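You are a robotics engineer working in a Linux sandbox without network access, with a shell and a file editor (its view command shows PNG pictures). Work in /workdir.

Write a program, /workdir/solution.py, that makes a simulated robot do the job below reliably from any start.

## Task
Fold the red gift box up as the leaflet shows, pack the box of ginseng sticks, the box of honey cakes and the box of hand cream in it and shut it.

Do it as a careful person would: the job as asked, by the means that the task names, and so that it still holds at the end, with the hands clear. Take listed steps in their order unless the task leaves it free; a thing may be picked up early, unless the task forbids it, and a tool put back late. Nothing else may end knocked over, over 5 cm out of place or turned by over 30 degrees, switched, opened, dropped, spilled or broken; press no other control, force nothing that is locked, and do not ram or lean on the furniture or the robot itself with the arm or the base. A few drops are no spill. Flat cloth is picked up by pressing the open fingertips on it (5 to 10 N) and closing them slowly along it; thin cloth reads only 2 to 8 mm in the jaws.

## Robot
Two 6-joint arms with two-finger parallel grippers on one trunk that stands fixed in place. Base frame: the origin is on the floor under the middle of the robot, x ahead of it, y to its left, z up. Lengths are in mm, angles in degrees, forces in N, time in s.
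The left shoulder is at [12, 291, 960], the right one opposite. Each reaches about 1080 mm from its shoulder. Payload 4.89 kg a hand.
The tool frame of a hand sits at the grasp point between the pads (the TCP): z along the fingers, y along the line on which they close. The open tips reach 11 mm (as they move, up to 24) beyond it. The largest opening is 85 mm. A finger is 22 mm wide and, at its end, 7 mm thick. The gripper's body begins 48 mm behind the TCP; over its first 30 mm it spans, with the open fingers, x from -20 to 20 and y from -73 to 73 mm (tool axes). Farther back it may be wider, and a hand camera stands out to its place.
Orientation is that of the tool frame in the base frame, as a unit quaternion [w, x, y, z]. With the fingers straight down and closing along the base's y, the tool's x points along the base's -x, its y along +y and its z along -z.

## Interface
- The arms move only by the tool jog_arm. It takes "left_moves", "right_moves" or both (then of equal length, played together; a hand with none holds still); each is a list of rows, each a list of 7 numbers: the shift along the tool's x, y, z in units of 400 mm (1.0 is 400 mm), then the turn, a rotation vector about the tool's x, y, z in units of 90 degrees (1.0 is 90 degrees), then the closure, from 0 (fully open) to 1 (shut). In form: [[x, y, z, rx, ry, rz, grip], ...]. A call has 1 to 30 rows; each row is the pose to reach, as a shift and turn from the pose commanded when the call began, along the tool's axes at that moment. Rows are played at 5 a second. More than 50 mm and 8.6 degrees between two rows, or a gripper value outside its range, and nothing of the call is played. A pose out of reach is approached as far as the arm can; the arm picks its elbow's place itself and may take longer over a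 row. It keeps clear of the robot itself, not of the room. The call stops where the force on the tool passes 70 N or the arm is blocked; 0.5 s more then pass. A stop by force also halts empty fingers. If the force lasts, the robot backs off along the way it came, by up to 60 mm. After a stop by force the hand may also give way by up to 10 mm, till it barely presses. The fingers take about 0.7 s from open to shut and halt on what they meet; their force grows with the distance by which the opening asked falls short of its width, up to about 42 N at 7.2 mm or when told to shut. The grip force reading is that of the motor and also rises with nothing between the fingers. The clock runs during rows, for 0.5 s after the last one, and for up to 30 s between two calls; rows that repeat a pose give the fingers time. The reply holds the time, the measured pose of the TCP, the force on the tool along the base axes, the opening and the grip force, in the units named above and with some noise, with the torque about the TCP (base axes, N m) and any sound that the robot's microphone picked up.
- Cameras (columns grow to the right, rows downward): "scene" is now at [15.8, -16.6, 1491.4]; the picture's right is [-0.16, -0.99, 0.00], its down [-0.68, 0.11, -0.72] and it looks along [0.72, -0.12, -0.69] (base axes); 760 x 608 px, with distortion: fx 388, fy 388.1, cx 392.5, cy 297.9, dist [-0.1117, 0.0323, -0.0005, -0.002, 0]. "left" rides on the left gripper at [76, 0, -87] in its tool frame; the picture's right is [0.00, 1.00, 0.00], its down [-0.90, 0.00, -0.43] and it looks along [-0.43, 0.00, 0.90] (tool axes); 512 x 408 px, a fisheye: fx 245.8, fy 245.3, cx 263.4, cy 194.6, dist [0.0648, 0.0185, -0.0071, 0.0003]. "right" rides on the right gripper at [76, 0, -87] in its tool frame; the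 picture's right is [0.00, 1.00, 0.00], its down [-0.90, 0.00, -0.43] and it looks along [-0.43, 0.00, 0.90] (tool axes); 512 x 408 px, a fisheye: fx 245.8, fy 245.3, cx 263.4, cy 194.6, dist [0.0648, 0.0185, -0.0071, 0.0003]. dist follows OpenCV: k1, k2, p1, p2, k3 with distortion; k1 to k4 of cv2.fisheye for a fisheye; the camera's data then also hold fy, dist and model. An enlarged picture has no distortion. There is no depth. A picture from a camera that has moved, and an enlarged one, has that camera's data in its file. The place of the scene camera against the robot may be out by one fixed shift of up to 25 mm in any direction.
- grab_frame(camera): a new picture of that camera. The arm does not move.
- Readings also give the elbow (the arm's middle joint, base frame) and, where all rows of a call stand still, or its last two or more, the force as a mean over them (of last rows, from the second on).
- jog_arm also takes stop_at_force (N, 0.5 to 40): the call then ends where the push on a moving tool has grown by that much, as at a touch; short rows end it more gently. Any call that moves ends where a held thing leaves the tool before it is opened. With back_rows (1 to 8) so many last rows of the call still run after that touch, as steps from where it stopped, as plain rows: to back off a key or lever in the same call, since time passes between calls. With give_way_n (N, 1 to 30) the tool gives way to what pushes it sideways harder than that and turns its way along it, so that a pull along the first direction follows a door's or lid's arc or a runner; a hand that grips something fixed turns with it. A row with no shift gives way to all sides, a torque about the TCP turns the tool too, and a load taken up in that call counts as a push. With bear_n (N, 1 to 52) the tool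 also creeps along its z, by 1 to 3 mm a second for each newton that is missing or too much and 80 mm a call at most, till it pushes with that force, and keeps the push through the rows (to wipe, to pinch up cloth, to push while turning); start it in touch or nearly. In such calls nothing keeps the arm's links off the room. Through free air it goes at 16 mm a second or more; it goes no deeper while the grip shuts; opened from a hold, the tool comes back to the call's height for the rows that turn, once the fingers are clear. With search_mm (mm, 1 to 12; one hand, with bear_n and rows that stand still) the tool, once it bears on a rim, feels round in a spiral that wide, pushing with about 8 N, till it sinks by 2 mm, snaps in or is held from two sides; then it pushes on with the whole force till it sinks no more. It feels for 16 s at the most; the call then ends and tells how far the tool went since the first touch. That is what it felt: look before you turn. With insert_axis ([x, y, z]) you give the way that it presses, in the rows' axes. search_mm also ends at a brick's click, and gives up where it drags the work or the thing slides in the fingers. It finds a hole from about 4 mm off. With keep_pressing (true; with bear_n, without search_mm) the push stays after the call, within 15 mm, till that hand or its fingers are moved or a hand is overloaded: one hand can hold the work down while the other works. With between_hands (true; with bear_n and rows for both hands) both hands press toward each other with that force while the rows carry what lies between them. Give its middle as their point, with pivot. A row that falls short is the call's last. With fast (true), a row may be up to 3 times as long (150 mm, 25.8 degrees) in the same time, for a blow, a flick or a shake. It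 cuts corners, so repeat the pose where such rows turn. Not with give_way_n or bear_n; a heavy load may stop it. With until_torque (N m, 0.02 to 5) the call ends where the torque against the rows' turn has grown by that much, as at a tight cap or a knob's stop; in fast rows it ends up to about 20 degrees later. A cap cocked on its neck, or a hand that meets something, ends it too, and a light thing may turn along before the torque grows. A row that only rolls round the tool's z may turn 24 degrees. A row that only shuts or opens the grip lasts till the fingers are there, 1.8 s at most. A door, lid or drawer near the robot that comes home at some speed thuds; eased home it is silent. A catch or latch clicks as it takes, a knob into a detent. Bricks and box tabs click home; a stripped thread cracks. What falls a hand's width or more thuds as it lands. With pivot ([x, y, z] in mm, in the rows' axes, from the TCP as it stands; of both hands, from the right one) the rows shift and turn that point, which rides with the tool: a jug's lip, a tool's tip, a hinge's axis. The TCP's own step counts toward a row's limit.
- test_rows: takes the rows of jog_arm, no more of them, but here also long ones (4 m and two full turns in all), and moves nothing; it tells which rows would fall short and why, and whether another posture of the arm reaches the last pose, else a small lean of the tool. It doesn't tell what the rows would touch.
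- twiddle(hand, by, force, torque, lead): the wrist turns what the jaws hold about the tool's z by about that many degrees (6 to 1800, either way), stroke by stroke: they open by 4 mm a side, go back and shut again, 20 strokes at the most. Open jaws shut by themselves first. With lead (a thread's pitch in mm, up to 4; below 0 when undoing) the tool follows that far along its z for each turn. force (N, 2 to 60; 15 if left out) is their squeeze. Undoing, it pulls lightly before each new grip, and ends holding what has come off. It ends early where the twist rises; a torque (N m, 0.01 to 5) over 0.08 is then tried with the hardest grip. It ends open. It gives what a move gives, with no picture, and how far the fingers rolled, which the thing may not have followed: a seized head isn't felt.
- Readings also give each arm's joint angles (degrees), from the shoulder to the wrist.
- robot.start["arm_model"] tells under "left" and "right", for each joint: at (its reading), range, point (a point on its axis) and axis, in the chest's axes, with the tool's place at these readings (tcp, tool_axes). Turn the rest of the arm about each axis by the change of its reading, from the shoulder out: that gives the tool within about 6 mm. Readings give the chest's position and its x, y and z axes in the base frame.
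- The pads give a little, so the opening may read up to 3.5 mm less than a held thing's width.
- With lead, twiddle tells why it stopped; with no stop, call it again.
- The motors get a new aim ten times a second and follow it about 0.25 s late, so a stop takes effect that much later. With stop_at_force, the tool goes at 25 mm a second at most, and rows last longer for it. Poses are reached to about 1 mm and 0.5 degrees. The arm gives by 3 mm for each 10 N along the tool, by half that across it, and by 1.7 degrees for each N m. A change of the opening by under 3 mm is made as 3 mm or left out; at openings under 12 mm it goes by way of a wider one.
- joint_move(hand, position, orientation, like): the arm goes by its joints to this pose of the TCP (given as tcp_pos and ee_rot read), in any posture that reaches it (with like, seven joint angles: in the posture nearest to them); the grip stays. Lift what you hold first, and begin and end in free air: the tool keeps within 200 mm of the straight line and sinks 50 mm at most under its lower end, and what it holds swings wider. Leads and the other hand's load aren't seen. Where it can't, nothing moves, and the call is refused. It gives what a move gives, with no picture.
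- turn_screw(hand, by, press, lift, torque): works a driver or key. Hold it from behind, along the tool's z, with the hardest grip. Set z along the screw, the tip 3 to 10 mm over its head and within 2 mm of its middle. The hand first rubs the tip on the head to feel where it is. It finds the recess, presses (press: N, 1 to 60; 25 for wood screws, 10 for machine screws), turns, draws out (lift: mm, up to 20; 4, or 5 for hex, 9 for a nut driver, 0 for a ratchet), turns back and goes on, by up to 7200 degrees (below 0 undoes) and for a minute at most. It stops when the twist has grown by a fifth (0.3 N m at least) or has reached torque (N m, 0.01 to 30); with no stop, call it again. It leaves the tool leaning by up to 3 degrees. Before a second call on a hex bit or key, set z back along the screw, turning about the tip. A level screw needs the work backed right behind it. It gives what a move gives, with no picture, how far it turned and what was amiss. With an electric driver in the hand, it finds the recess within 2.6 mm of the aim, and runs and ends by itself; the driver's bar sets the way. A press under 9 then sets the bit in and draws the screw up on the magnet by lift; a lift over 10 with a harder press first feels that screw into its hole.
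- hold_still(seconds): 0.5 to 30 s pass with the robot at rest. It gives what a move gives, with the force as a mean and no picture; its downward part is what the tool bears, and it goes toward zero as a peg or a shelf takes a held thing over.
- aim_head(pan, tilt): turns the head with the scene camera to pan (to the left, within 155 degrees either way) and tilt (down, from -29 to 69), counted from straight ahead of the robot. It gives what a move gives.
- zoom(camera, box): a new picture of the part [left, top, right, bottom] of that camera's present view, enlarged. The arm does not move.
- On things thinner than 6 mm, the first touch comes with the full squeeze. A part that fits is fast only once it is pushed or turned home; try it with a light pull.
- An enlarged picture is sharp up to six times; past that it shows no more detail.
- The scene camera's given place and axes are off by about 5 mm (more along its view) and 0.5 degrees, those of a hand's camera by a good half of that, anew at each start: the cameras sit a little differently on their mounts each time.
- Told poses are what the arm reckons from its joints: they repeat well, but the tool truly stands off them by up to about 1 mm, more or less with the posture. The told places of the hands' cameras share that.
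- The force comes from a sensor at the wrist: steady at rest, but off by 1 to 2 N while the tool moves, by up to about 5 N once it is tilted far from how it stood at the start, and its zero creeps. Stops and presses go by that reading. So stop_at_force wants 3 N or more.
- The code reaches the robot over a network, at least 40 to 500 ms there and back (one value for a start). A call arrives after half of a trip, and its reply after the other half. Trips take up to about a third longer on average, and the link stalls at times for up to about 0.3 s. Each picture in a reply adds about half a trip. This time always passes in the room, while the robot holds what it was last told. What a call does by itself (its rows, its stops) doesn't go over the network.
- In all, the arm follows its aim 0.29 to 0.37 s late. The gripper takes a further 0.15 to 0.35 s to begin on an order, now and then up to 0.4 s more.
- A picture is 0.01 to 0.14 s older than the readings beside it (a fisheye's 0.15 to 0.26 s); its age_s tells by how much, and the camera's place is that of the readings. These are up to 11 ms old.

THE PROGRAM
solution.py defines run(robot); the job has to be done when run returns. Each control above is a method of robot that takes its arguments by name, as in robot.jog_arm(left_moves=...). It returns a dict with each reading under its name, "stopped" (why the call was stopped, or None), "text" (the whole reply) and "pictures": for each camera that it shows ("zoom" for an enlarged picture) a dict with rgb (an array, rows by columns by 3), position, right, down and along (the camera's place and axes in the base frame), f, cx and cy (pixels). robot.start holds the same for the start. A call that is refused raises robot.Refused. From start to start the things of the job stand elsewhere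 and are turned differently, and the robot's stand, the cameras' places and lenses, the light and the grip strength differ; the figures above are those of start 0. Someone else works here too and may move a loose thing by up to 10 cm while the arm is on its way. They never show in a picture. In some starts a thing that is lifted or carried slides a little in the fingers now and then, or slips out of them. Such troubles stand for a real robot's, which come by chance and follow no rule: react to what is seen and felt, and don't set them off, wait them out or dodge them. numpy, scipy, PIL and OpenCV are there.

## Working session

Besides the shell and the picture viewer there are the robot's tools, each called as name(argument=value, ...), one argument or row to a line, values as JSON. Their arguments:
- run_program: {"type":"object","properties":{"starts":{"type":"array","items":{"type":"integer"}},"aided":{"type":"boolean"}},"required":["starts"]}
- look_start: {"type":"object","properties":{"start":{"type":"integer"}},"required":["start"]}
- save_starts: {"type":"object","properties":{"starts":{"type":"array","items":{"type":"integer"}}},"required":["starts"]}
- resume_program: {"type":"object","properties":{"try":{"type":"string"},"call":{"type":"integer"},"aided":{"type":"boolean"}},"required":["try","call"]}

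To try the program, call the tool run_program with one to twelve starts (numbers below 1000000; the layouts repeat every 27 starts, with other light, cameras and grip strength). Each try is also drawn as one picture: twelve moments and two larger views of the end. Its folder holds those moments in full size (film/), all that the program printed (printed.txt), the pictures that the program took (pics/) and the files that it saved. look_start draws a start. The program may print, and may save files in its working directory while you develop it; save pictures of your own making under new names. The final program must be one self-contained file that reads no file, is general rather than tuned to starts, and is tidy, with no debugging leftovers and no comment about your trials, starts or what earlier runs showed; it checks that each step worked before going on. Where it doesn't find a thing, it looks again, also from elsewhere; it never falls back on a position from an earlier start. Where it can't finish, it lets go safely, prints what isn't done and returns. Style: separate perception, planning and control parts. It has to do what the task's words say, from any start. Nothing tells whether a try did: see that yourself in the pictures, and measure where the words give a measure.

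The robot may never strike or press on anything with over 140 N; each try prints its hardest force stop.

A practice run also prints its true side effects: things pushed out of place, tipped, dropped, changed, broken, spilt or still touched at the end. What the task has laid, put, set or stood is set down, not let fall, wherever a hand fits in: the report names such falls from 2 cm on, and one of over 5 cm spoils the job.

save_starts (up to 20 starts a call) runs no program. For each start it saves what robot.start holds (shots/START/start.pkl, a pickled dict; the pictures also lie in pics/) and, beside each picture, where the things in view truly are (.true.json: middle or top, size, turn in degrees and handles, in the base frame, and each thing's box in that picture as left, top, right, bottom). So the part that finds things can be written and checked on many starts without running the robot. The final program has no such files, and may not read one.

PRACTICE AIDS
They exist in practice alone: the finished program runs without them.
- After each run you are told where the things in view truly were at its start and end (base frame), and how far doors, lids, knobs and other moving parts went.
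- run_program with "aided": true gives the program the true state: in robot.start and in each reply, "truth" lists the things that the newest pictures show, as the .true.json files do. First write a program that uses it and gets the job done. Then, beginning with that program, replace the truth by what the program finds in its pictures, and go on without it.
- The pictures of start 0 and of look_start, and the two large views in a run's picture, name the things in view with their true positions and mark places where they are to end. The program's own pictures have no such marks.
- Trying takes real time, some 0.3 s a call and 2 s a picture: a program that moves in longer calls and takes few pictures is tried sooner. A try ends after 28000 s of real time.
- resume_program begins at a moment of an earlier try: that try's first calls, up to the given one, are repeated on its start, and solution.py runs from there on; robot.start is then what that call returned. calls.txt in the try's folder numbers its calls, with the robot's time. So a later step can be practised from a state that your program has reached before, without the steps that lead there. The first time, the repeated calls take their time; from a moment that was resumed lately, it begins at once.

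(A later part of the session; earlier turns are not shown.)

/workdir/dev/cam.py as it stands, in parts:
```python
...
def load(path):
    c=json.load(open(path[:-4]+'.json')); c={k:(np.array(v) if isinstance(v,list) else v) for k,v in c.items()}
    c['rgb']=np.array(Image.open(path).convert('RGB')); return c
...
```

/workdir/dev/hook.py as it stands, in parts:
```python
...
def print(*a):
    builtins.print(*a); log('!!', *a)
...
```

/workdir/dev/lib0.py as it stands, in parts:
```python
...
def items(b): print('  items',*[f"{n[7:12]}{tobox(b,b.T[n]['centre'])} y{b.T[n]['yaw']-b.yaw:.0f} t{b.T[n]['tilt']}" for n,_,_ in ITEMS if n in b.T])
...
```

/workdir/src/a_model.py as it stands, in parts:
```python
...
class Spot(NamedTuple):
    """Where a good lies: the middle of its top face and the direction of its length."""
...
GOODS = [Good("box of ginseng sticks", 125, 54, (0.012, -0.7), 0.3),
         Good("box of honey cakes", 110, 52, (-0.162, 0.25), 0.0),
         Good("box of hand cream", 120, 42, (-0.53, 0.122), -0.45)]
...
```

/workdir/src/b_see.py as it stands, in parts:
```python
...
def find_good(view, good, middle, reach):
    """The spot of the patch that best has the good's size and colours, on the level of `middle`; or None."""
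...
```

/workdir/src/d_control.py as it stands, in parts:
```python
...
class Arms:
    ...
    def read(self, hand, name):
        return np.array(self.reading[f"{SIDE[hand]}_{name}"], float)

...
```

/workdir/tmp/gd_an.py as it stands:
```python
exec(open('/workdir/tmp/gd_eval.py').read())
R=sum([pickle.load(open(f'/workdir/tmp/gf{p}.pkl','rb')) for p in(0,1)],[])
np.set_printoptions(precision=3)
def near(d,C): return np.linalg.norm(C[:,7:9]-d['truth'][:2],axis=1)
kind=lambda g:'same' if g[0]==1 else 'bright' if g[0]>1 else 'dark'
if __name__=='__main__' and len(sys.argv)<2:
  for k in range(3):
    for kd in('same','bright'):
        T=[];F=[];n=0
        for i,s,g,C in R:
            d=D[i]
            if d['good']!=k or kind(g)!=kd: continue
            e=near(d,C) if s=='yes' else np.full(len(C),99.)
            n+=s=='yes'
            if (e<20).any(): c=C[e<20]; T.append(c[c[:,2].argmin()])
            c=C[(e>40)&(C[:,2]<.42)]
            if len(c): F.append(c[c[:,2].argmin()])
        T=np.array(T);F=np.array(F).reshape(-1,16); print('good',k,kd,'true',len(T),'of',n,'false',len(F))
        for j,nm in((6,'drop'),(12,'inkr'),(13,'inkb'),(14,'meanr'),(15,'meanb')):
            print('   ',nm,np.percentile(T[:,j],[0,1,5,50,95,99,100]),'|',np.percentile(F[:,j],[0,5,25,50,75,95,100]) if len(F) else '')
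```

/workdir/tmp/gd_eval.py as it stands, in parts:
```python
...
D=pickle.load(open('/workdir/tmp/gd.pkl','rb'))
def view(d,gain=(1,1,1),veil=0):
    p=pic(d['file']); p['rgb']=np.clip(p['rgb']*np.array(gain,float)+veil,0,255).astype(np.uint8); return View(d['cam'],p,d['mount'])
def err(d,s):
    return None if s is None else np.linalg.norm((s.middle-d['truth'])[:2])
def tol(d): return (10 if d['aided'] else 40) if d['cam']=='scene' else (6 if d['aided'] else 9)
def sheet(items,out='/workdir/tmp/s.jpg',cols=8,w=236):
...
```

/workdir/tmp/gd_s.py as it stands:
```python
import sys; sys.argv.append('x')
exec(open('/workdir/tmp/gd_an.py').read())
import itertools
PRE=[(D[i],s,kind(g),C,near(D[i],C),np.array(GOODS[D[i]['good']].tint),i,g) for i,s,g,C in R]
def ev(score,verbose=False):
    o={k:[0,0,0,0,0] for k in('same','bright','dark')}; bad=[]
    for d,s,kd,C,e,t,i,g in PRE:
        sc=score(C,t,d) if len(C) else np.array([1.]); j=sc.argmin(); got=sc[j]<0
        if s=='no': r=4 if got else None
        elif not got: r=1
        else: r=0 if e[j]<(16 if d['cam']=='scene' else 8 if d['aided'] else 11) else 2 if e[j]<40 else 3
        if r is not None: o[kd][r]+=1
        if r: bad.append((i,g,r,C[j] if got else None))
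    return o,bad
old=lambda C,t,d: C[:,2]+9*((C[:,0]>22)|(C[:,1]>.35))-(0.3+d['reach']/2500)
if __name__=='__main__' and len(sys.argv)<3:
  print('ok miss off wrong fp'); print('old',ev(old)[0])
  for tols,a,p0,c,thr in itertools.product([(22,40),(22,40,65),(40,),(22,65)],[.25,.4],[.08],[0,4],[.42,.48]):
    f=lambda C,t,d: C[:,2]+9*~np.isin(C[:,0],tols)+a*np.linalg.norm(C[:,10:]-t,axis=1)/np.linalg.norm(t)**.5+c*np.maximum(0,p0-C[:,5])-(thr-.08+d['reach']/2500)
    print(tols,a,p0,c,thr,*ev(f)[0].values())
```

```bash
cd /workdir && nproc && cat > tmp/gd_real.py <<'E'
exec(open('/workdir/tmp/gd_eval.py').read())
import multiprocessing as mp, time, warnings
warnings.simplefilter('error')
def f(i):
    d=D[i]; t=time.process_time(); s=find_good(view(d),GOODS[d['good']],d['middle'],d['reach']); return s,time.process_time()-t
cv2.setNumThreads(1)
with mp.Pool(os.cpu_count()) as p: R=p.map(f,range(len(D)),8)
ok=miss=wrong=0; bad=[]; E={'scene':[], 'hand':[]}
for d,(s,t) in zip(D,R):
    e=err(d,s)
    if e is None: miss+=1; bad.append((d,view(d),[]))
    elif e>tol(d): wrong+=1; bad.append((d,view(d),[(s,(255,0,0))])); print(d['file'],e)
    else:
        ok+=1
        if d['aided']: E['scene' if d['cam']=='scene' else 'hand'].append(e)
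print(ok,miss,wrong,'time',np.mean([t for s,t in R]),np.max([t for s,t in R]))
for k,v in E.items(): print(k,len(v),np.percentile(v,[50,90,99,100]))
if bad: sheet(bad)
E
time python3 tmp/gd_real.py
```

```text
2
/workdir/runs/040_start115/pics/119_right.png 17.128527817173474
/workdir/runs/040_start117/pics/119_zoom.png 12.760386503522263
/workdir/runs/040_start117/pics/135_zoom.png 12.750855560621822
/workdir/runs/040_start117/pics/150_zoom.png 12.750850468397187
/workdir/runs/048_start105/pics/132_right.png 6.780951537822857
/workdir/runs/051_start220/pics/378_zoom.png 10.729832729974966
/workdir/runs/051_start220/pics/379_zoom.png 11.229723739913469
/workdir/runs/056_start302/pics/365_right.png 122.42025039964338
/workdir/runs/056_start304/pics/355_right.png 147.4518087140829
/workdir/runs/056_start306/pics/356_zoom.png 409.6864753991763
/workdir/runs/057_start307/pics/350_right.png 120.9843012012517
/workdir/runs/057_start310/pics/363_right.png 121.18677450927994
/workdir/runs/058_start321/pics/356_right.png 118.5810755416033
/workdir/runs/058_start322/pics/290_right.png 9.646089958598775
/workdir/runs/058_start322/pics/290_right.png 10.89876632535646
/workdir/runs/058_start322/pics/290_right.png 12.817794560697001
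/workdir/runs/058_start322/pics/320_right.png 11.029923215018854
/workdir/runs/058_start322/pics/322_right.png 10.04542899312183
/workdir/runs/067_start540015/pics/364_right.png 148.8528367782521
/workdir/runs/067_start540017/pics/341_right.png 9.338987541757929
/workdir/runs/067_start540017/pics/362_right.png 9.592361337998671
/workdir/runs/067_start540017/pics/394_zoom.png 88.21129996778122
/workdir/runs/067_start540017/pics/395_zoom.png 87.46581874549237
/workdir/runs/067_start540020/pics/394_zoom.png 98.76465544023071
/workdir/runs/067_start540020/pics/395_zoom.png 98.82460599136381
1151 328 25 time 0.14711295100930843 0.20623582799998985
scene 246 [2.3 4.2 5.9 6.5]
hand 333 [1.1 2.2 3.4 5.6]Exception ignored in: <_io.FileIO name='/workdir/runs/039_start0/pics/312_zoom.json' mode='rb' closefd=True>
Traceback (most recent call last):
  File "<string>", line 12, in pic
ResourceWarning: unclosed file <_io.TextIOWrapper name='/workdir/runs/039_start0/pics/312_zoom.json' mode='r' encoding='UTF-8'>
Exception ignored in: <_io.FileIO name='/workdir/runs/039_start0/pics/365_right.json' mode='rb' closefd=True>
Traceback (most recent call last):
  File "<string>", line 12, in pic
ResourceWarning: unclosed file <_io.TextIOWrapper name='/workdir/runs/039_start0/pics/365_right.json' mode='r' encoding='UTF-8'>
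Exception ignored in: <_io.FileIO name='/workdir/runs/039_start0/pics/313_zoom.json' mode='rb' closefd=True>
Traceback (most recent call last):
  File "<string>", line 12, in pic
ResourceWarning: unclosed file <_io.TextIOWrapper name='/workdir/runs/039_start0/pics/313_zoom.json' mode='r' encoding='UTF-8'>
Exception ignored in: <_io.FileIO name='/workdir/runs/039_start11/pics/286_zoom.json' mode='rb' closefd=True>
Traceback (most recent call last):
  File "<string>", line 12, in pic
ResourceWarning: unclosed file <_io.TextIOWrapper name='/workdir/runs/039_start11/pics/286_zoom.json' mode='r' encoding='UTF-8'>
Exception ignored in: <_io.FileIO name='/workdir/runs/039_start0/pics/315_right.json' mode='rb' closefd=True>
Traceback (most recent call last):
  File "<string>", line 12, in pic
ResourceWarning: unclosed file <_io.TextIOWrapper name='/workdir/runs/039_start0/pics/315_right.json' mode='r' encoding='UTF-8'>
Exception ignored in: <_io.FileIO name='/workdir/runs/039_start11/pics/287_zoom.json' mode='rb' closefd=True>
Traceback (most recent call last):
  File "<string>", line 12, in pic
ResourceWarning: unclosed file <_io.TextIOWrapper name='/workdir/runs/039_start11/pics/287_zoom.json' mode='r' encoding='UTF-8'>
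Exception ignored in: <_io.FileIO name='/workdir/runs/039_start0/pics/337_zoom.json' mode='rb' closefd=True>
Traceback (most recent call last):
  File "<string>", line 12, in pic
ResourceWarning: unclosed file <_io.TextIOWrapper name='/workdir/runs/039_start0/pics/337_zoom.json' mode='r' encoding='UTF-8'>
Exception ignored in: <_io.FileIO name='/workdir/runs/039_start11/pics/290_right.json' mode='rb' closefd=True>
Traceback (most recent call last):
  File "<string>", line 12, in pic
ResourceWarning: unclosed file <_io.TextIOWrapper name='/workdir/runs/039_start11/pics/290_right.json' mode='r' encoding='UTF-8'>
Exception ignored in: <_io.FileIO name='/workdir/runs/039_start0/pics/338_zoom.json' mode='rb' closefd=True>
Traceback (most recent call last):
  File "<string>", line 12, in pic
ResourceWarning: unclosed file <_io.TextIOWrapper name='/workdir/runs/039_start0/pics/338_zoom.json' mode='r' encoding='UTF-8'>
Exception ignored in: <_io.FileIO name='/workdir/runs/039_start11/pics/312_zoom.json' mode='rb' closefd=True>
Traceback (most recent call last):
  File "<string>", line 12, in pic
ResourceWarning: unclosed file <_io.TextIOWrapper name='/workdir/runs/039_start11/pics/312_zoom.json' mode='r' encoding='UTF-8'>
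Exception ignored in: <_io.FileIO name='/workdir/runs/039_start0/pics/340_right.json' mode='rb' closefd=True>
Traceback (most recent call last):
  File "<string>", line 12, in pic
ResourceWarning: unclosed file <_io.TextIOWrapper name='/workdir/runs/039_start0/pics/340_right.json' mode='r' encoding='UTF-8'>
Exception ignored in: <_io.FileIO name='/workdir/runs/039_start11/pics/313_zoom.json' mode='rb' closefd=True>
Traceback (most recent call last):
  File "<string>", line 12, in pic
ResourceWarning: unclosed file <_io.TextIOWrapper name='/workdir/runs/039_start11/pics/313_zoom.json' mode='r' encoding='UTF-8'>
Exception ignored in: <_io.FileIO name='/workdir/runs/039_start0/pics/362_zoom.json' mode='rb' closefd=True>
Traceback (most recent call last):
  File "<string>", line 12, in pic
ResourceWarning: unclosed file <_io.TextIOWrapper name='/workdir/runs/039_start0/pics/362_zoom.json' mode='r' encoding='UTF-8'>
Exception ignored in: <_io.FileIO name='/workdir/runs/039_start11/pics/315_right.json' mode='rb' closefd=True>
Traceback (most recent call last):
  File "<string>", line 12, in pic
ResourceWarning: unclosed file <_io.TextIOWrapper name='/workdir/runs/039_start11/pics/315_right.json' mode='r' encoding='UTF-8'>
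Exception ignored in: <_io.FileIO name='/workdir/runs/039_start11/pics/327_zoom.json' mode='rb' closefd=True>
Traceback (most recent call last):
  File "<string>", line 12, in pic
ResourceWarning: unclosed file <_io.TextIOWrapper name='/workdir/runs/039_start11/pics/327_zoom.json' mode='r' encoding='UTF-8'>
Exception ignored in: <_io.FileIO name='/workdir/runs/039_start0/pics/363_zoom.json' mode='rb' closefd=True>
Traceback (most recent call last):
  File "<string>", line 12, in pic
ResourceWarning: unclosed file <_io.TextIOWrapper name='/workdir/runs/039_start0/pics/363_zoom.json' mode='r' encoding='UTF-8'>
Exception ignored in: <_io.FileIO name='/workdir/runs/039_start11/pics/328_zoom.json' mode='rb' closefd=True>
Traceback (most recent call last):
  File "<string>", line 12, in pic
ResourceWarning: unclosed file <_io.TextIOWrapper name='/workdir/runs/039_start11/pics/328_zoom.json' mode='r' encoding='UTF-8'>
Exception ignored in: <_io.FileIO name='/workdir/runs/040_start101/pics/062_zoom.json' mode='rb' closefd=True>
Traceback (most recent call last):
  File "<string>", line 12, in pic
ResourceWarning: unclosed file <_io.TextIOWrapper name='/workdir/runs/040_start101/pics/062_zoom.json' mode='r' encoding='UTF-8'>
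Exception ignored in: <_io.FileIO name='/workdir/runs/039_start11/pics/331_right.json' mode='rb' closefd=True>
Traceback (most recent call last):
  File "<string>", line 12, in pic
ResourceWarning: unclosed file <_io.TextIOWrapper name='/workdir/runs/039_start11/pics/331_right.json' mode='r' encoding='UTF-8'>
Exception ignored in: <_io.FileIO name='/workdir/runs/040_start101/pics/063_zoom.json' mode='rb' closefd=True>
Traceback (most recent call last):
  File "<string>", line 12, in pic
ResourceWarning: unclosed file <_io.TextIOWrapper name='/workdir/runs/040_start101/pics/063_zoom.json' mode='r' encoding='UTF-8'>
Exception ignored in: <_io.FileIO name='/workdir/runs/039_start11/pics/352_zoom.json' mode='rb' closefd=True>
Traceback (most recent call last):
  File "<string>", line 12, in pic
ResourceWarning: unclosed file <_io.TextIOWrapper name='/workdir/runs/039_start11/pics/352_zoom.json' mode='r' encoding='UTF-8'>
Exception ignored in: <_io.FileIO name='/workdir/runs/040_start101/pics/066_right.json' mode='rb' closefd=True>
Traceback (most recent call last):
  File "<string>", line 12, in pic
ResourceWarning: unclosed file <_io.TextIOWrapper name='/workdir/runs/040_start101/pics/066_right.json' mode='r' encoding='UTF-8'>
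Exception ignored in: <_io.FileIO name='/workdir/runs/039_start11/pics/354_zoom.json' mode='rb' closefd=True>
Traceback (most recent call last):
  File "<string>", line 12, in pic
ResourceWarning: unclosed file <_io.TextIOWrapper name='/workdir/runs/039_start11/pics/354_zoom.json' mode='r' encoding='UTF-8'>
Exception ignored in: <_io.FileIO name='/workdir/runs/040_start101/pics/068_right.json' mode='rb' closefd=True>
Traceback (most recent call last):
  File "<string>", line 12, in pic
ResourceWarning: unclosed file <_io.TextIOWrapper name='/workdir/runs/040_start101/pics/068_right.json' mode='r' encoding='UTF-8'>
Exception ignored in: <_io.FileIO name='/workdir/runs/039_start11/pics/356_right.json' mode='rb' closefd=True>
Traceback (most recent call last):
  File "<string>", line 12, in pic
ResourceWarning: unclosed file <_io.TextIOWrapper name='/workdir/runs/039_start11/pics/356_right.json' mode='r' encoding='UTF-8'>
Exception ignored in: <_io.FileIO name='/workdir/runs/040_start101/pics/097_zoom.json' mode='rb' closefd=True>
Traceback (most recent call last):
  File "<string>", line 12, in pic
ResourceWarning: unclosed file <_io.TextIOWrapper name='/workdir/runs/040_start101/pics/097_zoom.json' mode='r' encoding='UTF-8'>
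Exception ignored in: <_io.FileIO name='/workdir/runs/039_start11/pics/365_zoom.json' mode='rb' closefd=True>
Traceback (most recent call last):
  File "<string>", line 12, in pic
ResourceWarning: unclosed file <_io.TextIOWrapper name='/workdir/runs/039_start11/pics/365_zoom.json' mode='r' encoding='UTF-8'>
Exception ignored in: <_io.FileIO name='/workdir/runs/040_start101/pics/098_zoom.json' mode='rb' closefd=True>
Traceback (most recent call last):
  File "<string>", line 12, in pic
ResourceWarning: unclosed file <_io.TextIOWrapper name='/workdir/runs/040_start101/pics/098_zoom.json' mode='r' encoding='UTF-8'>
Exception ignored in: <_io.FileIO name='/workdir/runs/039_start11/pics/366_zoom.json' mode='rb' closefd=True>
Traceback (most recent call last):
  File "<string>", line 12, in pic
ResourceWarning: unclosed file <_io.TextIOWrapper name='/workdir/runs/039_start11/pics/366_zoom.json' mode='r' encoding='UTF-8'>
Exception ignored in: <_io.FileIO name='/workdir/runs/040_start101/pics/101_right.json' mode='rb' closefd=True>
Traceback (most recent call last):
  File "<string>", line 12, in pic
ResourceWarning: unclosed file <_io.TextIOWrapper name='/workdir/runs/040_start101/pics/101_right.json' mode='r' encoding='UTF-8'>
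Exception ignored in: <_io.FileIO name='/workdir/runs/039_start11/pics/368_right.json' mode='rb' closefd=True>
Traceback (most recent call last):
  File "<string>", line 12, in pic
ResourceWarning: unclosed file <_io.TextIOWrapper name='/workdir/runs/039_start11/pics/368_right.json' mode='r' encoding='UTF-8'>
Exception ignored in: <_io.FileIO name='/workdir/runs/040_start101/pics/103_right.json' mode='rb' closefd=True>
Traceback (most recent call last):
  File "<string>", line 12, in pic
ResourceWarning: unclosed file <_io.TextIOWrapper name='/workdir/runs/040_start101/pics/103_right.json' mode='r' encoding='UTF-8'>
Exception ignored in: <_io.FileIO name='/workdir/runs/040_start101/pics/130_zoom.json' mode='rb' closefd=True>
Traceback (most recent call last):
  File "<string>", line 12, in pic
ResourceWarning: unclosed file <_io.TextIOWrapper name='/workdir/runs/040_start101/pics/130_zoom.json' mode='r' encoding='UTF-8'>
Exception ignored in: <_io.FileIO name='/workdir/runs/040_start102/pics/102_right.json' mode='rb' closefd=True>
Traceback (most recent call last):
  File "<string>", line 12, in pic
ResourceWarning: unclosed file <_io.TextIOWrapper name='/workdir/runs/040_start102/pics/102_right.json' mode='r' encoding='UTF-8'>
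Exception ignored in: <_io.FileIO name='/workdir/runs/040_start101/pics/131_zoom.json' mode='rb' closefd=True>
Traceback (most recent call last):
  File "<string>", line 12, in pic
ResourceWarning: unclosed file <_io.TextIOWrapper name='/workdir/runs/040_start101/pics/131_zoom.json' mode='r' encoding='UTF-8'>
Exception ignored in: <_io.FileIO name='/workdir/runs/040_start102/pics/104_right.json' mode='rb' closefd=True>
Traceback (most recent call last):
  File "<string>", line 12, in pic
ResourceWarning: unclosed file <_io.TextIOWrapper name='/workdir/runs/040_start102/pics/104_right.json' mode='r' encoding='UTF-8'>
Exception ignored in: <_io.FileIO name='/workdir/runs/040_start101/pics/134_right.json' mode='rb' closefd=True>
Traceback (most recent call last):
  File "<string>", line 12, in pic
ResourceWarning: unclosed file <_io.TextIOWrapper name='/workdir/runs/040_start101/pics/134_right.json' mode='r' encoding='UTF-8'>
Exception ignored in: <_io.FileIO name='/workdir/runs/040_start102/pics/131_zoom.json' mode='rb' closefd=True>
Traceback (most recent call last):
  File "<string>", line 12, in pic
ResourceWarning: unclosed file <_io.TextIOWrapper name='/workdir/runs/040_start102/pics/131_zoom.json' mode='r' encoding='UTF-8'>
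Exception ignored in: <_io.FileIO name='/workdir/runs/040_start101/pics/136_right.json' mode='rb' closefd=True>
Traceback (most recent call last):
  File "<string>", line 12, in pic
ResourceWarning: unclosed file <_io.TextIOWrapper name='/workdir/runs/040_start101/pics/136_right.json' mode='r' encoding='UTF-8'>
Exception ignored in: <_io.FileIO name='/workdir/runs/040_start102/pics/132_zoom.json' mode='rb' closefd=True>
Traceback (most recent call last):
  File "<string>", line 12, in pic
ResourceWarning: unclosed file <_io.TextIOWrapper name='/workdir/runs/040_start102/pics/132_zoom.json' mode='r' encoding='UTF-8'>
Exception ignored in: <_io.FileIO name='/workdir/runs/040_start101/pics/148_right.json' mode='rb' closefd=True>
Traceback (most recent call last):
  File "<string>", line 12, in pic
ResourceWarning: unclosed file <_io.TextIOWrapper name='/workdir/runs/040_start101/pics/148_right.json' mode='r' encoding='UTF-8'>
Exception ignored in: <_io.FileIO name='/workdir/runs/040_start102/pics/135_right.json' mode='rb' closefd=True>
Traceback (most recent call last):
  File "<string>", line 12, in pic
ResourceWarning: unclosed file <_io.TextIOWrapper name='/workdir/runs/040_start102/pics/135_right.json' mode='r' encoding='UTF-8'>
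Exception ignored in: <_io.FileIO name='/workdir/runs/040_start101/pics/150_right.json' mode='rb' closefd=True>
Traceback (most recent call last):
  File "<string>", line 12, in pic
ResourceWarning: unclosed file <_io.TextIOWrapper name='/workdir/runs/040_start101/pics/150_right.json' mode='r' encoding='UTF-8'>
Exception ignored in: <_io.FileIO name='/workdir/runs/040_start102/pics/137_right.json' mode='rb' closefd=True>
Traceback (most recent call last):
  File "<string>", line 12, in pic
ResourceWarning: unclosed file <_io.TextIOWrapper name='/workdir/runs/040_start102/pics/137_right.json' mode='r' encoding='UTF-8'>
Exception ignored in: <_io.FileIO name='/workdir/runs/040_start102/pics/098_zoom.json' mode='rb' closefd=True>
Traceback (most recent call last):
  File "<string>", line 12, in pic
ResourceWarning: unclosed file <_io.TextIOWrapper name='/workdir/runs/040_start102/pics/098_zoom.json' mode='r' encoding='UTF-8'>
Exception ignored in: <_io.FileIO name='/workdir/runs/040_start102/pics/140_right.json' mode='rb' closefd=True>
Traceback (most recent call last):
  File "<string>", line 12, in pic
< truncated lines 184-7252 >
...s/067_start540017/pics/395_zoom.json' mode='r' encoding='UTF-8'>
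Exception ignored in: <_io.FileIO name='/workdir/runs/067_start540017/pics/397_right.json' mode='rb' closefd=True>
Traceback (most recent call last):
  File "<string>", line 12, in pic
ResourceWarning: unclosed file <_io.TextIOWrapper name='/workdir/runs/067_start540017/pics/397_right.json' mode='r' encoding='UTF-8'>
Exception ignored in: <_io.FileIO name='/workdir/runs/067_start540017/pics/397_right.json' mode='rb' closefd=True>
Traceback (most recent call last):
  File "<string>", line 12, in pic
ResourceWarning: unclosed file <_io.TextIOWrapper name='/workdir/runs/067_start540017/pics/397_right.json' mode='r' encoding='UTF-8'>
Exception ignored in: <_io.FileIO name='/workdir/runs/067_start540017/pics/399_right.json' mode='rb' closefd=True>
Traceback (most recent call last):
  File "<string>", line 12, in pic
ResourceWarning: unclosed file <_io.TextIOWrapper name='/workdir/runs/067_start540017/pics/399_right.json' mode='r' encoding='UTF-8'>
Exception ignored in: <_io.FileIO name='/workdir/runs/067_start540017/pics/409_right.json' mode='rb' closefd=True>
Traceback (most recent call last):
  File "<string>", line 12, in pic
ResourceWarning: unclosed file <_io.TextIOWrapper name='/workdir/runs/067_start540017/pics/409_right.json' mode='r' encoding='UTF-8'>
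Exception ignored in: <_io.FileIO name='/workdir/runs/067_start540017/pics/409_right.json' mode='rb' closefd=True>
Traceback (most recent call last):
  File "<string>", line 12, in pic
ResourceWarning: unclosed file <_io.TextIOWrapper name='/workdir/runs/067_start540017/pics/409_right.json' mode='r' encoding='UTF-8'>
Exception ignored in: <_io.FileIO name='/workdir/runs/067_start540017/pics/411_right.json' mode='rb' closefd=True>
Traceback (most recent call last):
  File "<string>", line 12, in pic
ResourceWarning: unclosed file <_io.TextIOWrapper name='/workdir/runs/067_start540017/pics/411_right.json' mode='r' encoding='UTF-8'>
Exception ignored in: <_io.FileIO name='/workdir/runs/067_start540017/pics/411_right.json' mode='rb' closefd=True>
Traceback (most recent call last):
  File "<string>", line 12, in pic
ResourceWarning: unclosed file <_io.TextIOWrapper name='/workdir/runs/067_start540017/pics/411_right.json' mode='r' encoding='UTF-8'>
Exception ignored in: <_io.FileIO name='/workdir/runs/067_start540020/pics/365_zoom.json' mode='rb' closefd=True>
Traceback (most recent call last):
  File "<string>", line 12, in pic
ResourceWarning: unclosed file <_io.TextIOWrapper name='/workdir/runs/067_start540020/pics/365_zoom.json' mode='r' encoding='UTF-8'>
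Exception ignored in: <_io.FileIO name='/workdir/runs/067_start540020/pics/366_zoom.json' mode='rb' closefd=True>
Traceback (most recent call last):
  File "<string>", line 12, in pic
ResourceWarning: unclosed file <_io.TextIOWrapper name='/workdir/runs/067_start540020/pics/366_zoom.json' mode='r' encoding='UTF-8'>
Exception ignored in: <_io.FileIO name='/workdir/runs/067_start540020/pics/368_right.json' mode='rb' closefd=True>
Traceback (most recent call last):
  File "<string>", line 12, in pic
ResourceWarning: unclosed file <_io.TextIOWrapper name='/workdir/runs/067_start540020/pics/368_right.json' mode='r' encoding='UTF-8'>
Exception ignored in: <_io.FileIO name='/workdir/runs/067_start540020/pics/370_right.json' mode='rb' closefd=True>
Traceback (most recent call last):
  File "<string>", line 12, in pic
ResourceWarning: unclosed file <_io.TextIOWrapper name='/workdir/runs/067_start540020/pics/370_right.json' mode='r' encoding='UTF-8'>
Exception ignored in: <_io.FileIO name='/workdir/runs/067_start540020/pics/394_zoom.json' mode='rb' closefd=True>
Traceback (most recent call last):
  File "<string>", line 12, in pic
ResourceWarning: unclosed file <_io.TextIOWrapper name='/workdir/runs/067_start540020/pics/394_zoom.json' mode='r' encoding='UTF-8'>
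Exception ignored in: <_io.FileIO name='/workdir/runs/067_start540020/pics/394_zoom.json' mode='rb' closefd=True>
Traceback (most recent call last):
  File "<string>", line 12, in pic
ResourceWarning: unclosed file <_io.TextIOWrapper name='/workdir/runs/067_start540020/pics/394_zoom.json' mode='r' encoding='UTF-8'>
Exception ignored in: <_io.FileIO name='/workdir/runs/067_start540020/pics/395_zoom.json' mode='rb' closefd=True>
Traceback (most recent call last):
  File "<string>", line 12, in pic
ResourceWarning: unclosed file <_io.TextIOWrapper name='/workdir/runs/067_start540020/pics/395_zoom.json' mode='r' encoding='UTF-8'>
Exception ignored in: <_io.FileIO name='/workdir/runs/067_start540020/pics/395_zoom.json' mode='rb' closefd=True>
Traceback (most recent call last):
  File "<string>", line 12, in pic
ResourceWarning: unclosed file <_io.TextIOWrapper name='/workdir/runs/067_start540020/pics/395_zoom.json' mode='r' encoding='UTF-8'>
Exception ignored in: <_io.FileIO name='/workdir/runs/067_start540020/pics/397_right.json' mode='rb' closefd=True>
Traceback (most recent call last):
  File "<string>", line 12, in pic
ResourceWarning: unclosed file <_io.TextIOWrapper name='/workdir/runs/067_start540020/pics/397_right.json' mode='r' encoding='UTF-8'>
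Exception ignored in: <_io.FileIO name='/workdir/runs/067_start540020/pics/397_right.json' mode='rb' closefd=True>
Traceback (most recent call last):
  File "<string>", line 12, in pic
ResourceWarning: unclosed file <_io.TextIOWrapper name='/workdir/runs/067_start540020/pics/397_right.json' mode='r' encoding='UTF-8'>
Exception ignored in: <_io.FileIO name='/workdir/runs/067_start540020/pics/399_right.json' mode='rb' closefd=True>
Traceback (most recent call last):
  File "<string>", line 12, in pic
ResourceWarning: unclosed file <_io.TextIOWrapper name='/workdir/runs/067_start540020/pics/399_right.json' mode='r' encoding='UTF-8'>
Exception ignored in: <_io.FileIO name='/workdir/runs/067_start540020/pics/410_right.json' mode='rb' closefd=True>
Traceback (most recent call last):
  File "<string>", line 12, in pic
ResourceWarning: unclosed file <_io.TextIOWrapper name='/workdir/runs/067_start540020/pics/410_right.json' mode='r' encoding='UTF-8'>
Exception ignored in: <_io.FileIO name='/workdir/runs/067_start540020/pics/410_right.json' mode='rb' closefd=True>
Traceback (most recent call last):
  File "<string>", line 12, in pic
ResourceWarning: unclosed file <_io.TextIOWrapper name='/workdir/runs/067_start540020/pics/410_right.json' mode='r' encoding='UTF-8'>
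Exception ignored in: <_io.FileIO name='/workdir/runs/067_start540020/pics/412_right.json' mode='rb' closefd=True>
Traceback (most recent call last):
  File "<string>", line 12, in pic
ResourceWarning: unclosed file <_io.TextIOWrapper name='/workdir/runs/067_start540020/pics/412_right.json' mode='r' encoding='UTF-8'>
Exception ignored in: <_io.FileIO name='/workdir/runs/067_start540020/pics/412_right.json' mode='rb' closefd=True>
Traceback (most recent call last):
  File "<string>", line 12, in pic
ResourceWarning: unclosed file <_io.TextIOWrapper name='/workdir/runs/067_start540020/pics/412_right.json' mode='r' encoding='UTF-8'>
Exception ignored in: <_io.FileIO name='/workdir/runs/067_start540021/pics/325_zoom.json' mode='rb' closefd=True>
Traceback (most recent call last):
  File "<string>", line 12, in pic
ResourceWarning: unclosed file <_io.TextIOWrapper name='/workdir/runs/067_start540021/pics/325_zoom.json' mode='r' encoding='UTF-8'>
Exception ignored in: <_io.FileIO name='/workdir/runs/067_start540021/pics/326_zoom.json' mode='rb' closefd=True>
Traceback (most recent call last):
  File "<string>", line 12, in pic
ResourceWarning: unclosed file <_io.TextIOWrapper name='/workdir/runs/067_start540021/pics/326_zoom.json' mode='r' encoding='UTF-8'>
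Exception ignored in: <_io.FileIO name='/workdir/runs/067_start540021/pics/328_right.json' mode='rb' closefd=True>
Traceback (most recent call last):
  File "<string>", line 12, in pic
ResourceWarning: unclosed file <_io.TextIOWrapper name='/workdir/runs/067_start540021/pics/328_right.json' mode='r' encoding='UTF-8'>
Exception ignored in: <_io.FileIO name='/workdir/runs/067_start540021/pics/330_right.json' mode='rb' closefd=True>
Traceback (most recent call last):
  File "<string>", line 12, in pic
ResourceWarning: unclosed file <_io.TextIOWrapper name='/workdir/runs/067_start540021/pics/330_right.json' mode='r' encoding='UTF-8'>
Exception ignored in: <_io.FileIO name='/workdir/runs/067_start540021/pics/354_zoom.json' mode='rb' closefd=True>
Traceback (most recent call last):
  File "<string>", line 12, in pic
ResourceWarning: unclosed file <_io.TextIOWrapper name='/workdir/runs/067_start540021/pics/354_zoom.json' mode='r' encoding='UTF-8'>
Exception ignored in: <_io.FileIO name='/workdir/runs/067_start540021/pics/354_zoom.json' mode='rb' closefd=True>
Traceback (most recent call last):
  File "<string>", line 12, in pic
ResourceWarning: unclosed file <_io.TextIOWrapper name='/workdir/runs/067_start540021/pics/354_zoom.json' mode='r' encoding='UTF-8'>
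Exception ignored in: <_io.FileIO name='/workdir/runs/067_start540021/pics/355_zoom.json' mode='rb' closefd=True>
Traceback (most recent call last):
  File "<string>", line 12, in pic
ResourceWarning: unclosed file <_io.TextIOWrapper name='/workdir/runs/067_start540021/pics/355_zoom.json' mode='r' encoding='UTF-8'>
Exception ignored in: <_io.FileIO name='/workdir/runs/067_start540021/pics/357_right.json' mode='rb' closefd=True>
Traceback (most recent call last):
  File "<string>", line 12, in pic
ResourceWarning: unclosed file <_io.TextIOWrapper name='/workdir/runs/067_start540021/pics/357_right.json' mode='r' encoding='UTF-8'>
Exception ignored in: <_io.FileIO name='/workdir/runs/067_start540021/pics/357_right.json' mode='rb' closefd=True>
Traceback (most recent call last):
  File "<string>", line 12, in pic
ResourceWarning: unclosed file <_io.TextIOWrapper name='/workdir/runs/067_start540021/pics/357_right.json' mode='r' encoding='UTF-8'>
Exception ignored in: <_io.FileIO name='/workdir/runs/067_start540021/pics/370_right.json' mode='rb' closefd=True>
Traceback (most recent call last):
  File "<string>", line 12, in pic
ResourceWarning: unclosed file <_io.TextIOWrapper name='/workdir/runs/067_start540021/pics/370_right.json' mode='r' encoding='UTF-8'>
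Exception ignored in: <_io.FileIO name='/workdir/runs/067_start540021/pics/370_right.json' mode='rb' closefd=True>
Traceback (most recent call last):
  File "<string>", line 12, in pic
ResourceWarning: unclosed file <_io.TextIOWrapper name='/workdir/runs/067_start540021/pics/370_right.json' mode='r' encoding='UTF-8'>
Exception ignored in: <_io.FileIO name='/workdir/runs/067_start540021/pics/372_right.json' mode='rb' closefd=True>
Traceback (most recent call last):
  File "<string>", line 12, in pic
ResourceWarning: unclosed file <_io.TextIOWrapper name='/workdir/runs/067_start540021/pics/372_right.json' mode='r' encoding='UTF-8'>
Exception ignored in: <_io.FileIO name='/workdir/runs/067_start540026/pics/332_zoom.json' mode='rb' closefd=True>
Traceback (most recent call last):
  File "<string>", line 12, in pic
ResourceWarning: unclosed file <_io.TextIOWrapper name='/workdir/runs/067_start540026/pics/332_zoom.json' mode='r' encoding='UTF-8'>
Exception ignored in: <_io.FileIO name='/workdir/runs/067_start540026/pics/333_zoom.json' mode='rb' closefd=True>
Traceback (most recent call last):
  File "<string>", line 12, in pic
ResourceWarning: unclosed file <_io.TextIOWrapper name='/workdir/runs/067_start540026/pics/333_zoom.json' mode='r' encoding='UTF-8'>
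Exception ignored in: <_io.FileIO name='/workdir/runs/067_start540026/pics/335_right.json' mode='rb' closefd=True>
Traceback (most recent call last):
  File "<string>", line 12, in pic
ResourceWarning: unclosed file <_io.TextIOWrapper name='/workdir/runs/067_start540026/pics/335_right.json' mode='r' encoding='UTF-8'>
Exception ignored in: <_io.FileIO name='/workdir/runs/067_start540026/pics/337_right.json' mode='rb' closefd=True>
Traceback (most recent call last):
  File "<string>", line 12, in pic
ResourceWarning: unclosed file <_io.TextIOWrapper name='/workdir/runs/067_start540026/pics/337_right.json' mode='r' encoding='UTF-8'>
Exception ignored in: <_io.FileIO name='/workdir/runs/067_start540026/pics/361_zoom.json' mode='rb' closefd=True>
Traceback (most recent call last):
  File "<string>", line 12, in pic
ResourceWarning: unclosed file <_io.TextIOWrapper name='/workdir/runs/067_start540026/pics/361_zoom.json' mode='r' encoding='UTF-8'>
Exception ignored in: <_io.FileIO name='/workdir/runs/067_start540026/pics/361_zoom.json' mode='rb' closefd=True>
Traceback (most recent call last):
  File "<string>", line 12, in pic
ResourceWarning: unclosed file <_io.TextIOWrapper name='/workdir/runs/067_start540026/pics/361_zoom.json' mode='r' encoding='UTF-8'>
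Exception ignored in: <_io.FileIO name='/workdir/runs/067_start540026/pics/362_zoom.json' mode='rb' closefd=True>
Traceback (most recent call last):
  File "<string>", line 12, in pic
ResourceWarning: unclosed file <_io.TextIOWrapper name='/workdir/runs/067_start540026/pics/362_zoom.json' mode='r' encoding='UTF-8'>
Exception ignored in: <_io.FileIO name='/workdir/runs/067_start540026/pics/365_right.json' mode='rb' closefd=True>
Traceback (most recent call last):
  File "<string>", line 12, in pic
ResourceWarning: unclosed file <_io.TextIOWrapper name='/workdir/runs/067_start540026/pics/365_right.json' mode='r' encoding='UTF-8'>
Exception ignored in: <_io.FileIO name='/workdir/runs/067_start540026/pics/365_right.json' mode='rb' closefd=True>
Traceback (most recent call last):
  File "<string>", line 12, in pic
ResourceWarning: unclosed file <_io.TextIOWrapper name='/workdir/runs/067_start540026/pics/365_right.json' mode='r' encoding='UTF-8'>
Exception ignored in: <_io.FileIO name='/workdir/runs/067_start540026/pics/367_right.json' mode='rb' closefd=True>
Traceback (most recent call last):
  File "<string>", line 12, in pic
ResourceWarning: unclosed file <_io.TextIOWrapper name='/workdir/runs/067_start540026/pics/367_right.json' mode='r' encoding='UTF-8'>

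real	2m12.600s
user	3m43.290s
sys	0m18.206s
```

```bash
cd /workdir && cat tmp/gd_s2.py | head -60; echo ----; cat tmp/gd_fix.py | head -40
```

```text
import sys; sys.argv+=['x','y']
exec(open('/workdir/tmp/gd_s.py').read())
INK=[.3,0,-.45]
def F(tols,a,b,c,thr,levels=9): return lambda C,t,d: C[:,2]+9*(~np.isin(C[:,0],tols)|(C[:,1]>levels))+a*np.linalg.norm(C[:,14:16]-t,axis=1)+b*abs(C[:,12]-INK[d['good']])+c*np.maximum(0,abs(C[:,6]-.6)-.4)-thr
if len(sys.argv)==4:
  print('old',*ev(old)[0].values())
  for tols,a,b,c,thr in itertools.product([(22,40,65)],[.2,.35],[.7,1],[1,2],[.36,.42,.48]):
    print(tols,a,b,c,thr,*ev(F(tols,a,b,c,thr))[0].values())
----
exec(open('/workdir/tmp/gd_eval.py').read())
for d in D:
    s=find_good(view(d),GOODS[d['good']],d['middle'],d['reach']); d['old']=s and tuple(s)
for run in {d['run'] for d in D if not d['aided']}:
    R=[d for d in D if d['run']==run]
    for cam in('scene','right'):
        o=[d['old'][0]-d['truth'] for d in R if d['cam']==cam and d['old'] and np.linalg.norm(d['old'][0]-d['truth'])<(70 if cam=='scene' else 15)]
        o=np.median(o,0)
        for d in R:
            if d['cam']==cam and cam=='scene': d['truth']=d['truth']+o; d['middle']=d['middle']+o
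    for d in R: d['at']=bool(d['old']) and np.linalg.norm(d['old'][0]-d['truth'])<20
    for r in R:
        r['present']=any(q['at'] and q['good']==r['good'] and q['n']>=r['n'] for q in R)
        if not r['present'] and r['old']: r['present']=True; r['truth']=r['old'][0]; r['moved']=True
for d in D:
    if d['aided']: d['present']=True
pickle.dump(D,open('/workdir/tmp/gd.pkl','wb'))
I=[]
for d in D:
    s=d['old'] and Spot(*d['old'])
    if d.get('moved') or d['present'] and (s is None or err(d,s)>(12 if d['cam']=='scene' else 7)): I.append((d,view(d),[(s,(255,0,0)),(Spot(d['truth'],d['yaw']),(0,160,0))]))
print(len(D),sum(d['present'] for d in D),len(I)); sheet(I[:96],cols=12,w=160)
```

```bash
cd /workdir && cat tmp/gd_s.py | head -30; cat > tmp/gd_real.py <<'E'
exec(open('/workdir/tmp/gd_eval.py').read())
import multiprocessing as mp, time, warnings
warnings.simplefilter('error',RuntimeWarning)
def f(i):
    d=D[i]; s=find_good(view(d),GOODS[d['good']],d['middle'],d['reach']); return s and tuple(s)
cv2.setNumThreads(1)
with mp.Pool(os.cpu_count()) as p: R=p.map(f,range(len(D)),8)
pickle.dump(R,open('/workdir/tmp/gd_new.pkl','wb'))
E
python3 tmp/gd_real.py 2>&1 | tail -3; cat > tmp/gd_cmp.py <<'E'
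exec(open('/workdir/tmp/gd_eval.py').read())
R=pickle.load(open('/workdir/tmp/gd_new.pkl','rb')); I=[]
for d,s in zip(D,R):
    s=s and Spot(*s); o=d['old'] and Spot(*d['old'])
    if (s is None)!=(o is None) or s is not None and np.linalg.norm(s.middle-o.middle)>8:
        I.append((d,view(d),[(o,(255,0,0)),(s,(0,160,0))]))
print(len(I)); sheet(I[:60],cols=10,w=190)
E
python3 tmp/gd_cmp.py 2>&1 | tail -3
```

```text
import sys; sys.argv.append('x')
exec(open('/workdir/tmp/gd_an.py').read())
import itertools
PRE=[(D[i],s,kind(g),C,near(D[i],C),np.array(GOODS[D[i]['good']].tint),i,g) for i,s,g,C in R]
def ev(score,verbose=False):
    o={k:[0,0,0,0,0] for k in('same','bright','dark')}; bad=[]
    for d,s,kd,C,e,t,i,g in PRE:
        sc=score(C,t,d) if len(C) else np.array([1.]); j=sc.argmin(); got=sc[j]<0
        if s=='no': r=4 if got else None
        elif not got: r=1
        else: r=0 if e[j]<(16 if d['cam']=='scene' else 8 if d['aided'] else 11) else 2 if e[j]<40 else 3
        if r is not None: o[kd][r]+=1
        if r: bad.append((i,g,r,C[j] if got else None))
    return o,bad
old=lambda C,t,d: C[:,2]+9*((C[:,0]>22)|(C[:,1]>.35))-(0.3+d['reach']/2500)
if __name__=='__main__' and len(sys.argv)<3:
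  print('ok miss off wrong fp'); print('old',ev(old)[0])
  for tols,a,p0,c,thr in itertools.product([(22,40),(22,40,65),(40,),(22,65)],[.25,.4],[.08],[0,4],[.42,.48]):
    f=lambda C,t,d: C[:,2]+9*~np.isin(C[:,0],tols)+a*np.linalg.norm(C[:,10:]-t,axis=1)/np.linalg.norm(t)**.5+c*np.maximum(0,p0-C[:,5])-(thr-.08+d['reach']/2500)
    print(tols,a,p0,c,thr,*ev(f)[0].values())
162
```

View /workdir/tmp/s.jpg

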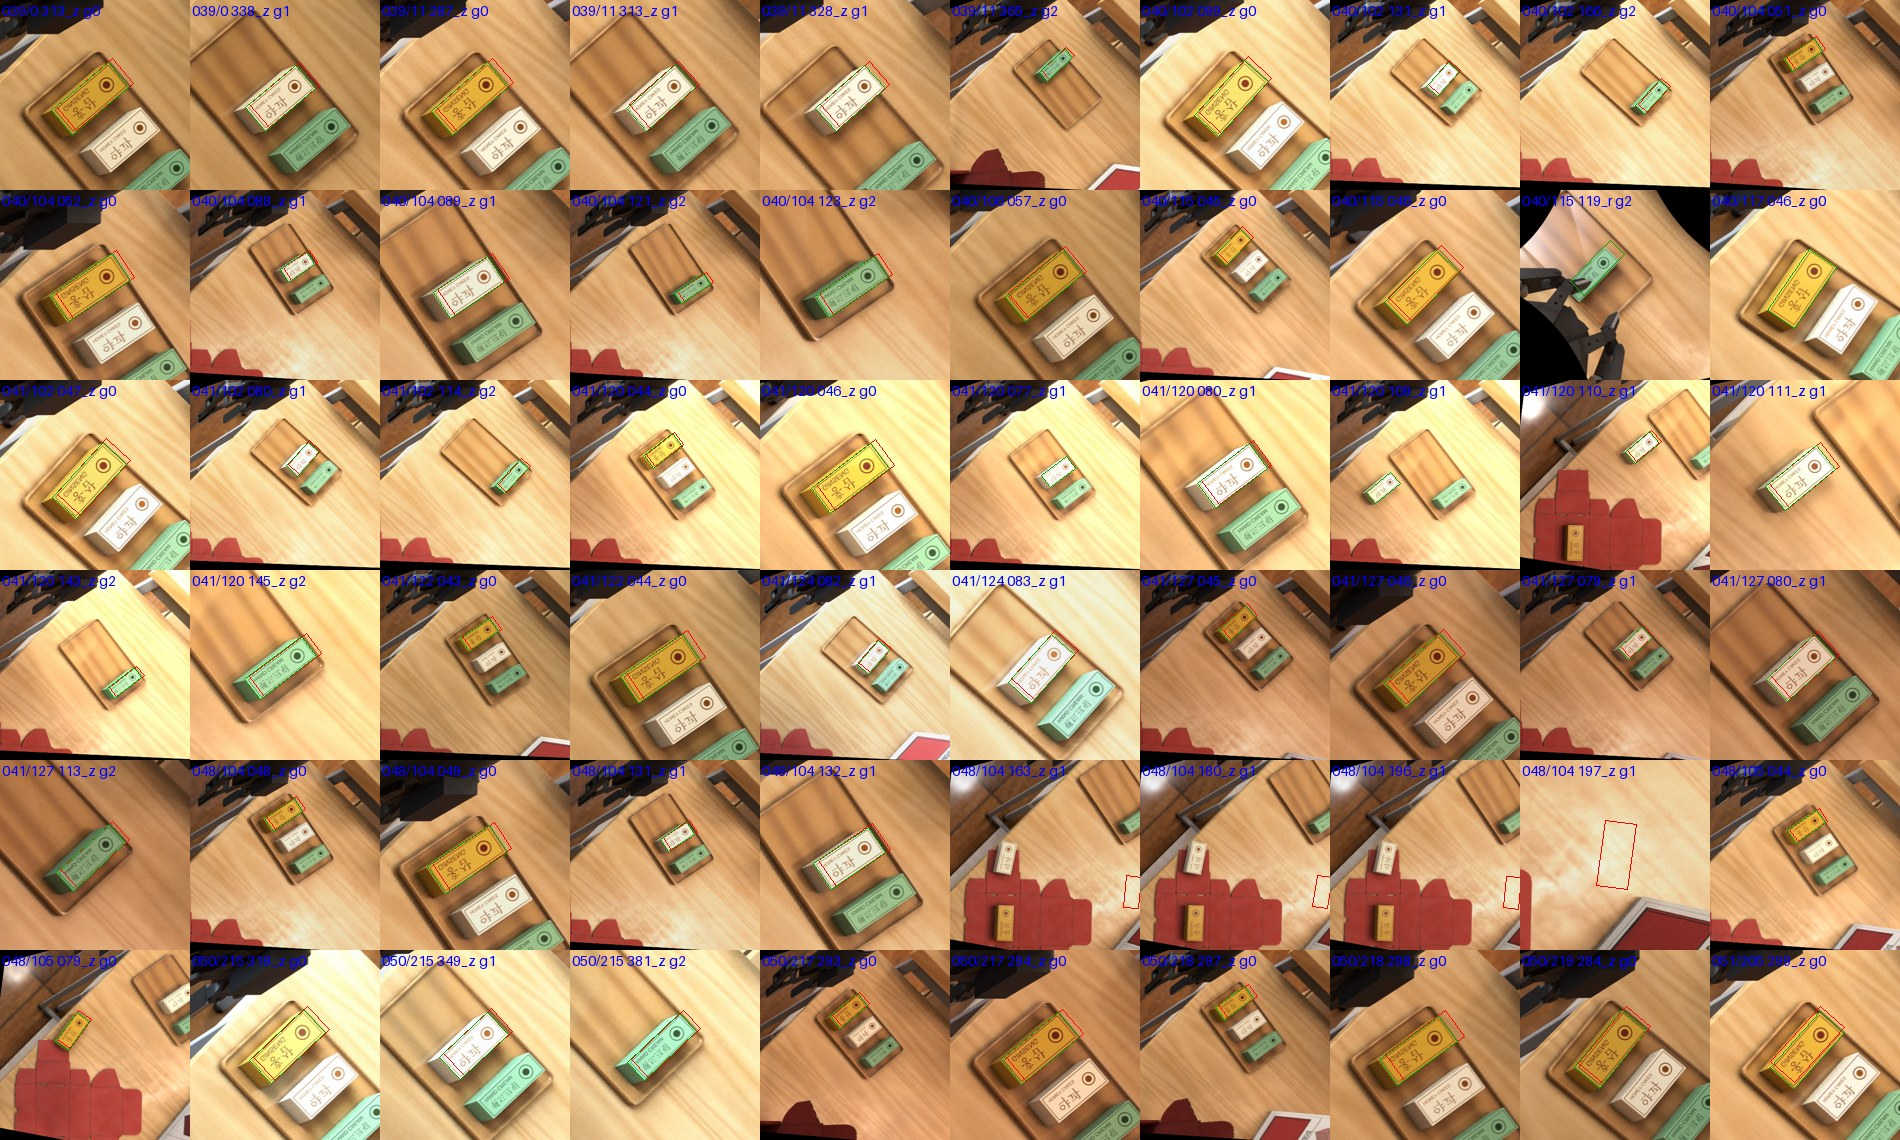

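```bash
cd /workdir && sed -i 's/o.middle)>8/o.middle)>20/' tmp/gd_cmp.py && python3 tmp/gd_cmp.py 2>&1 | tail -3
```

```text
40
```

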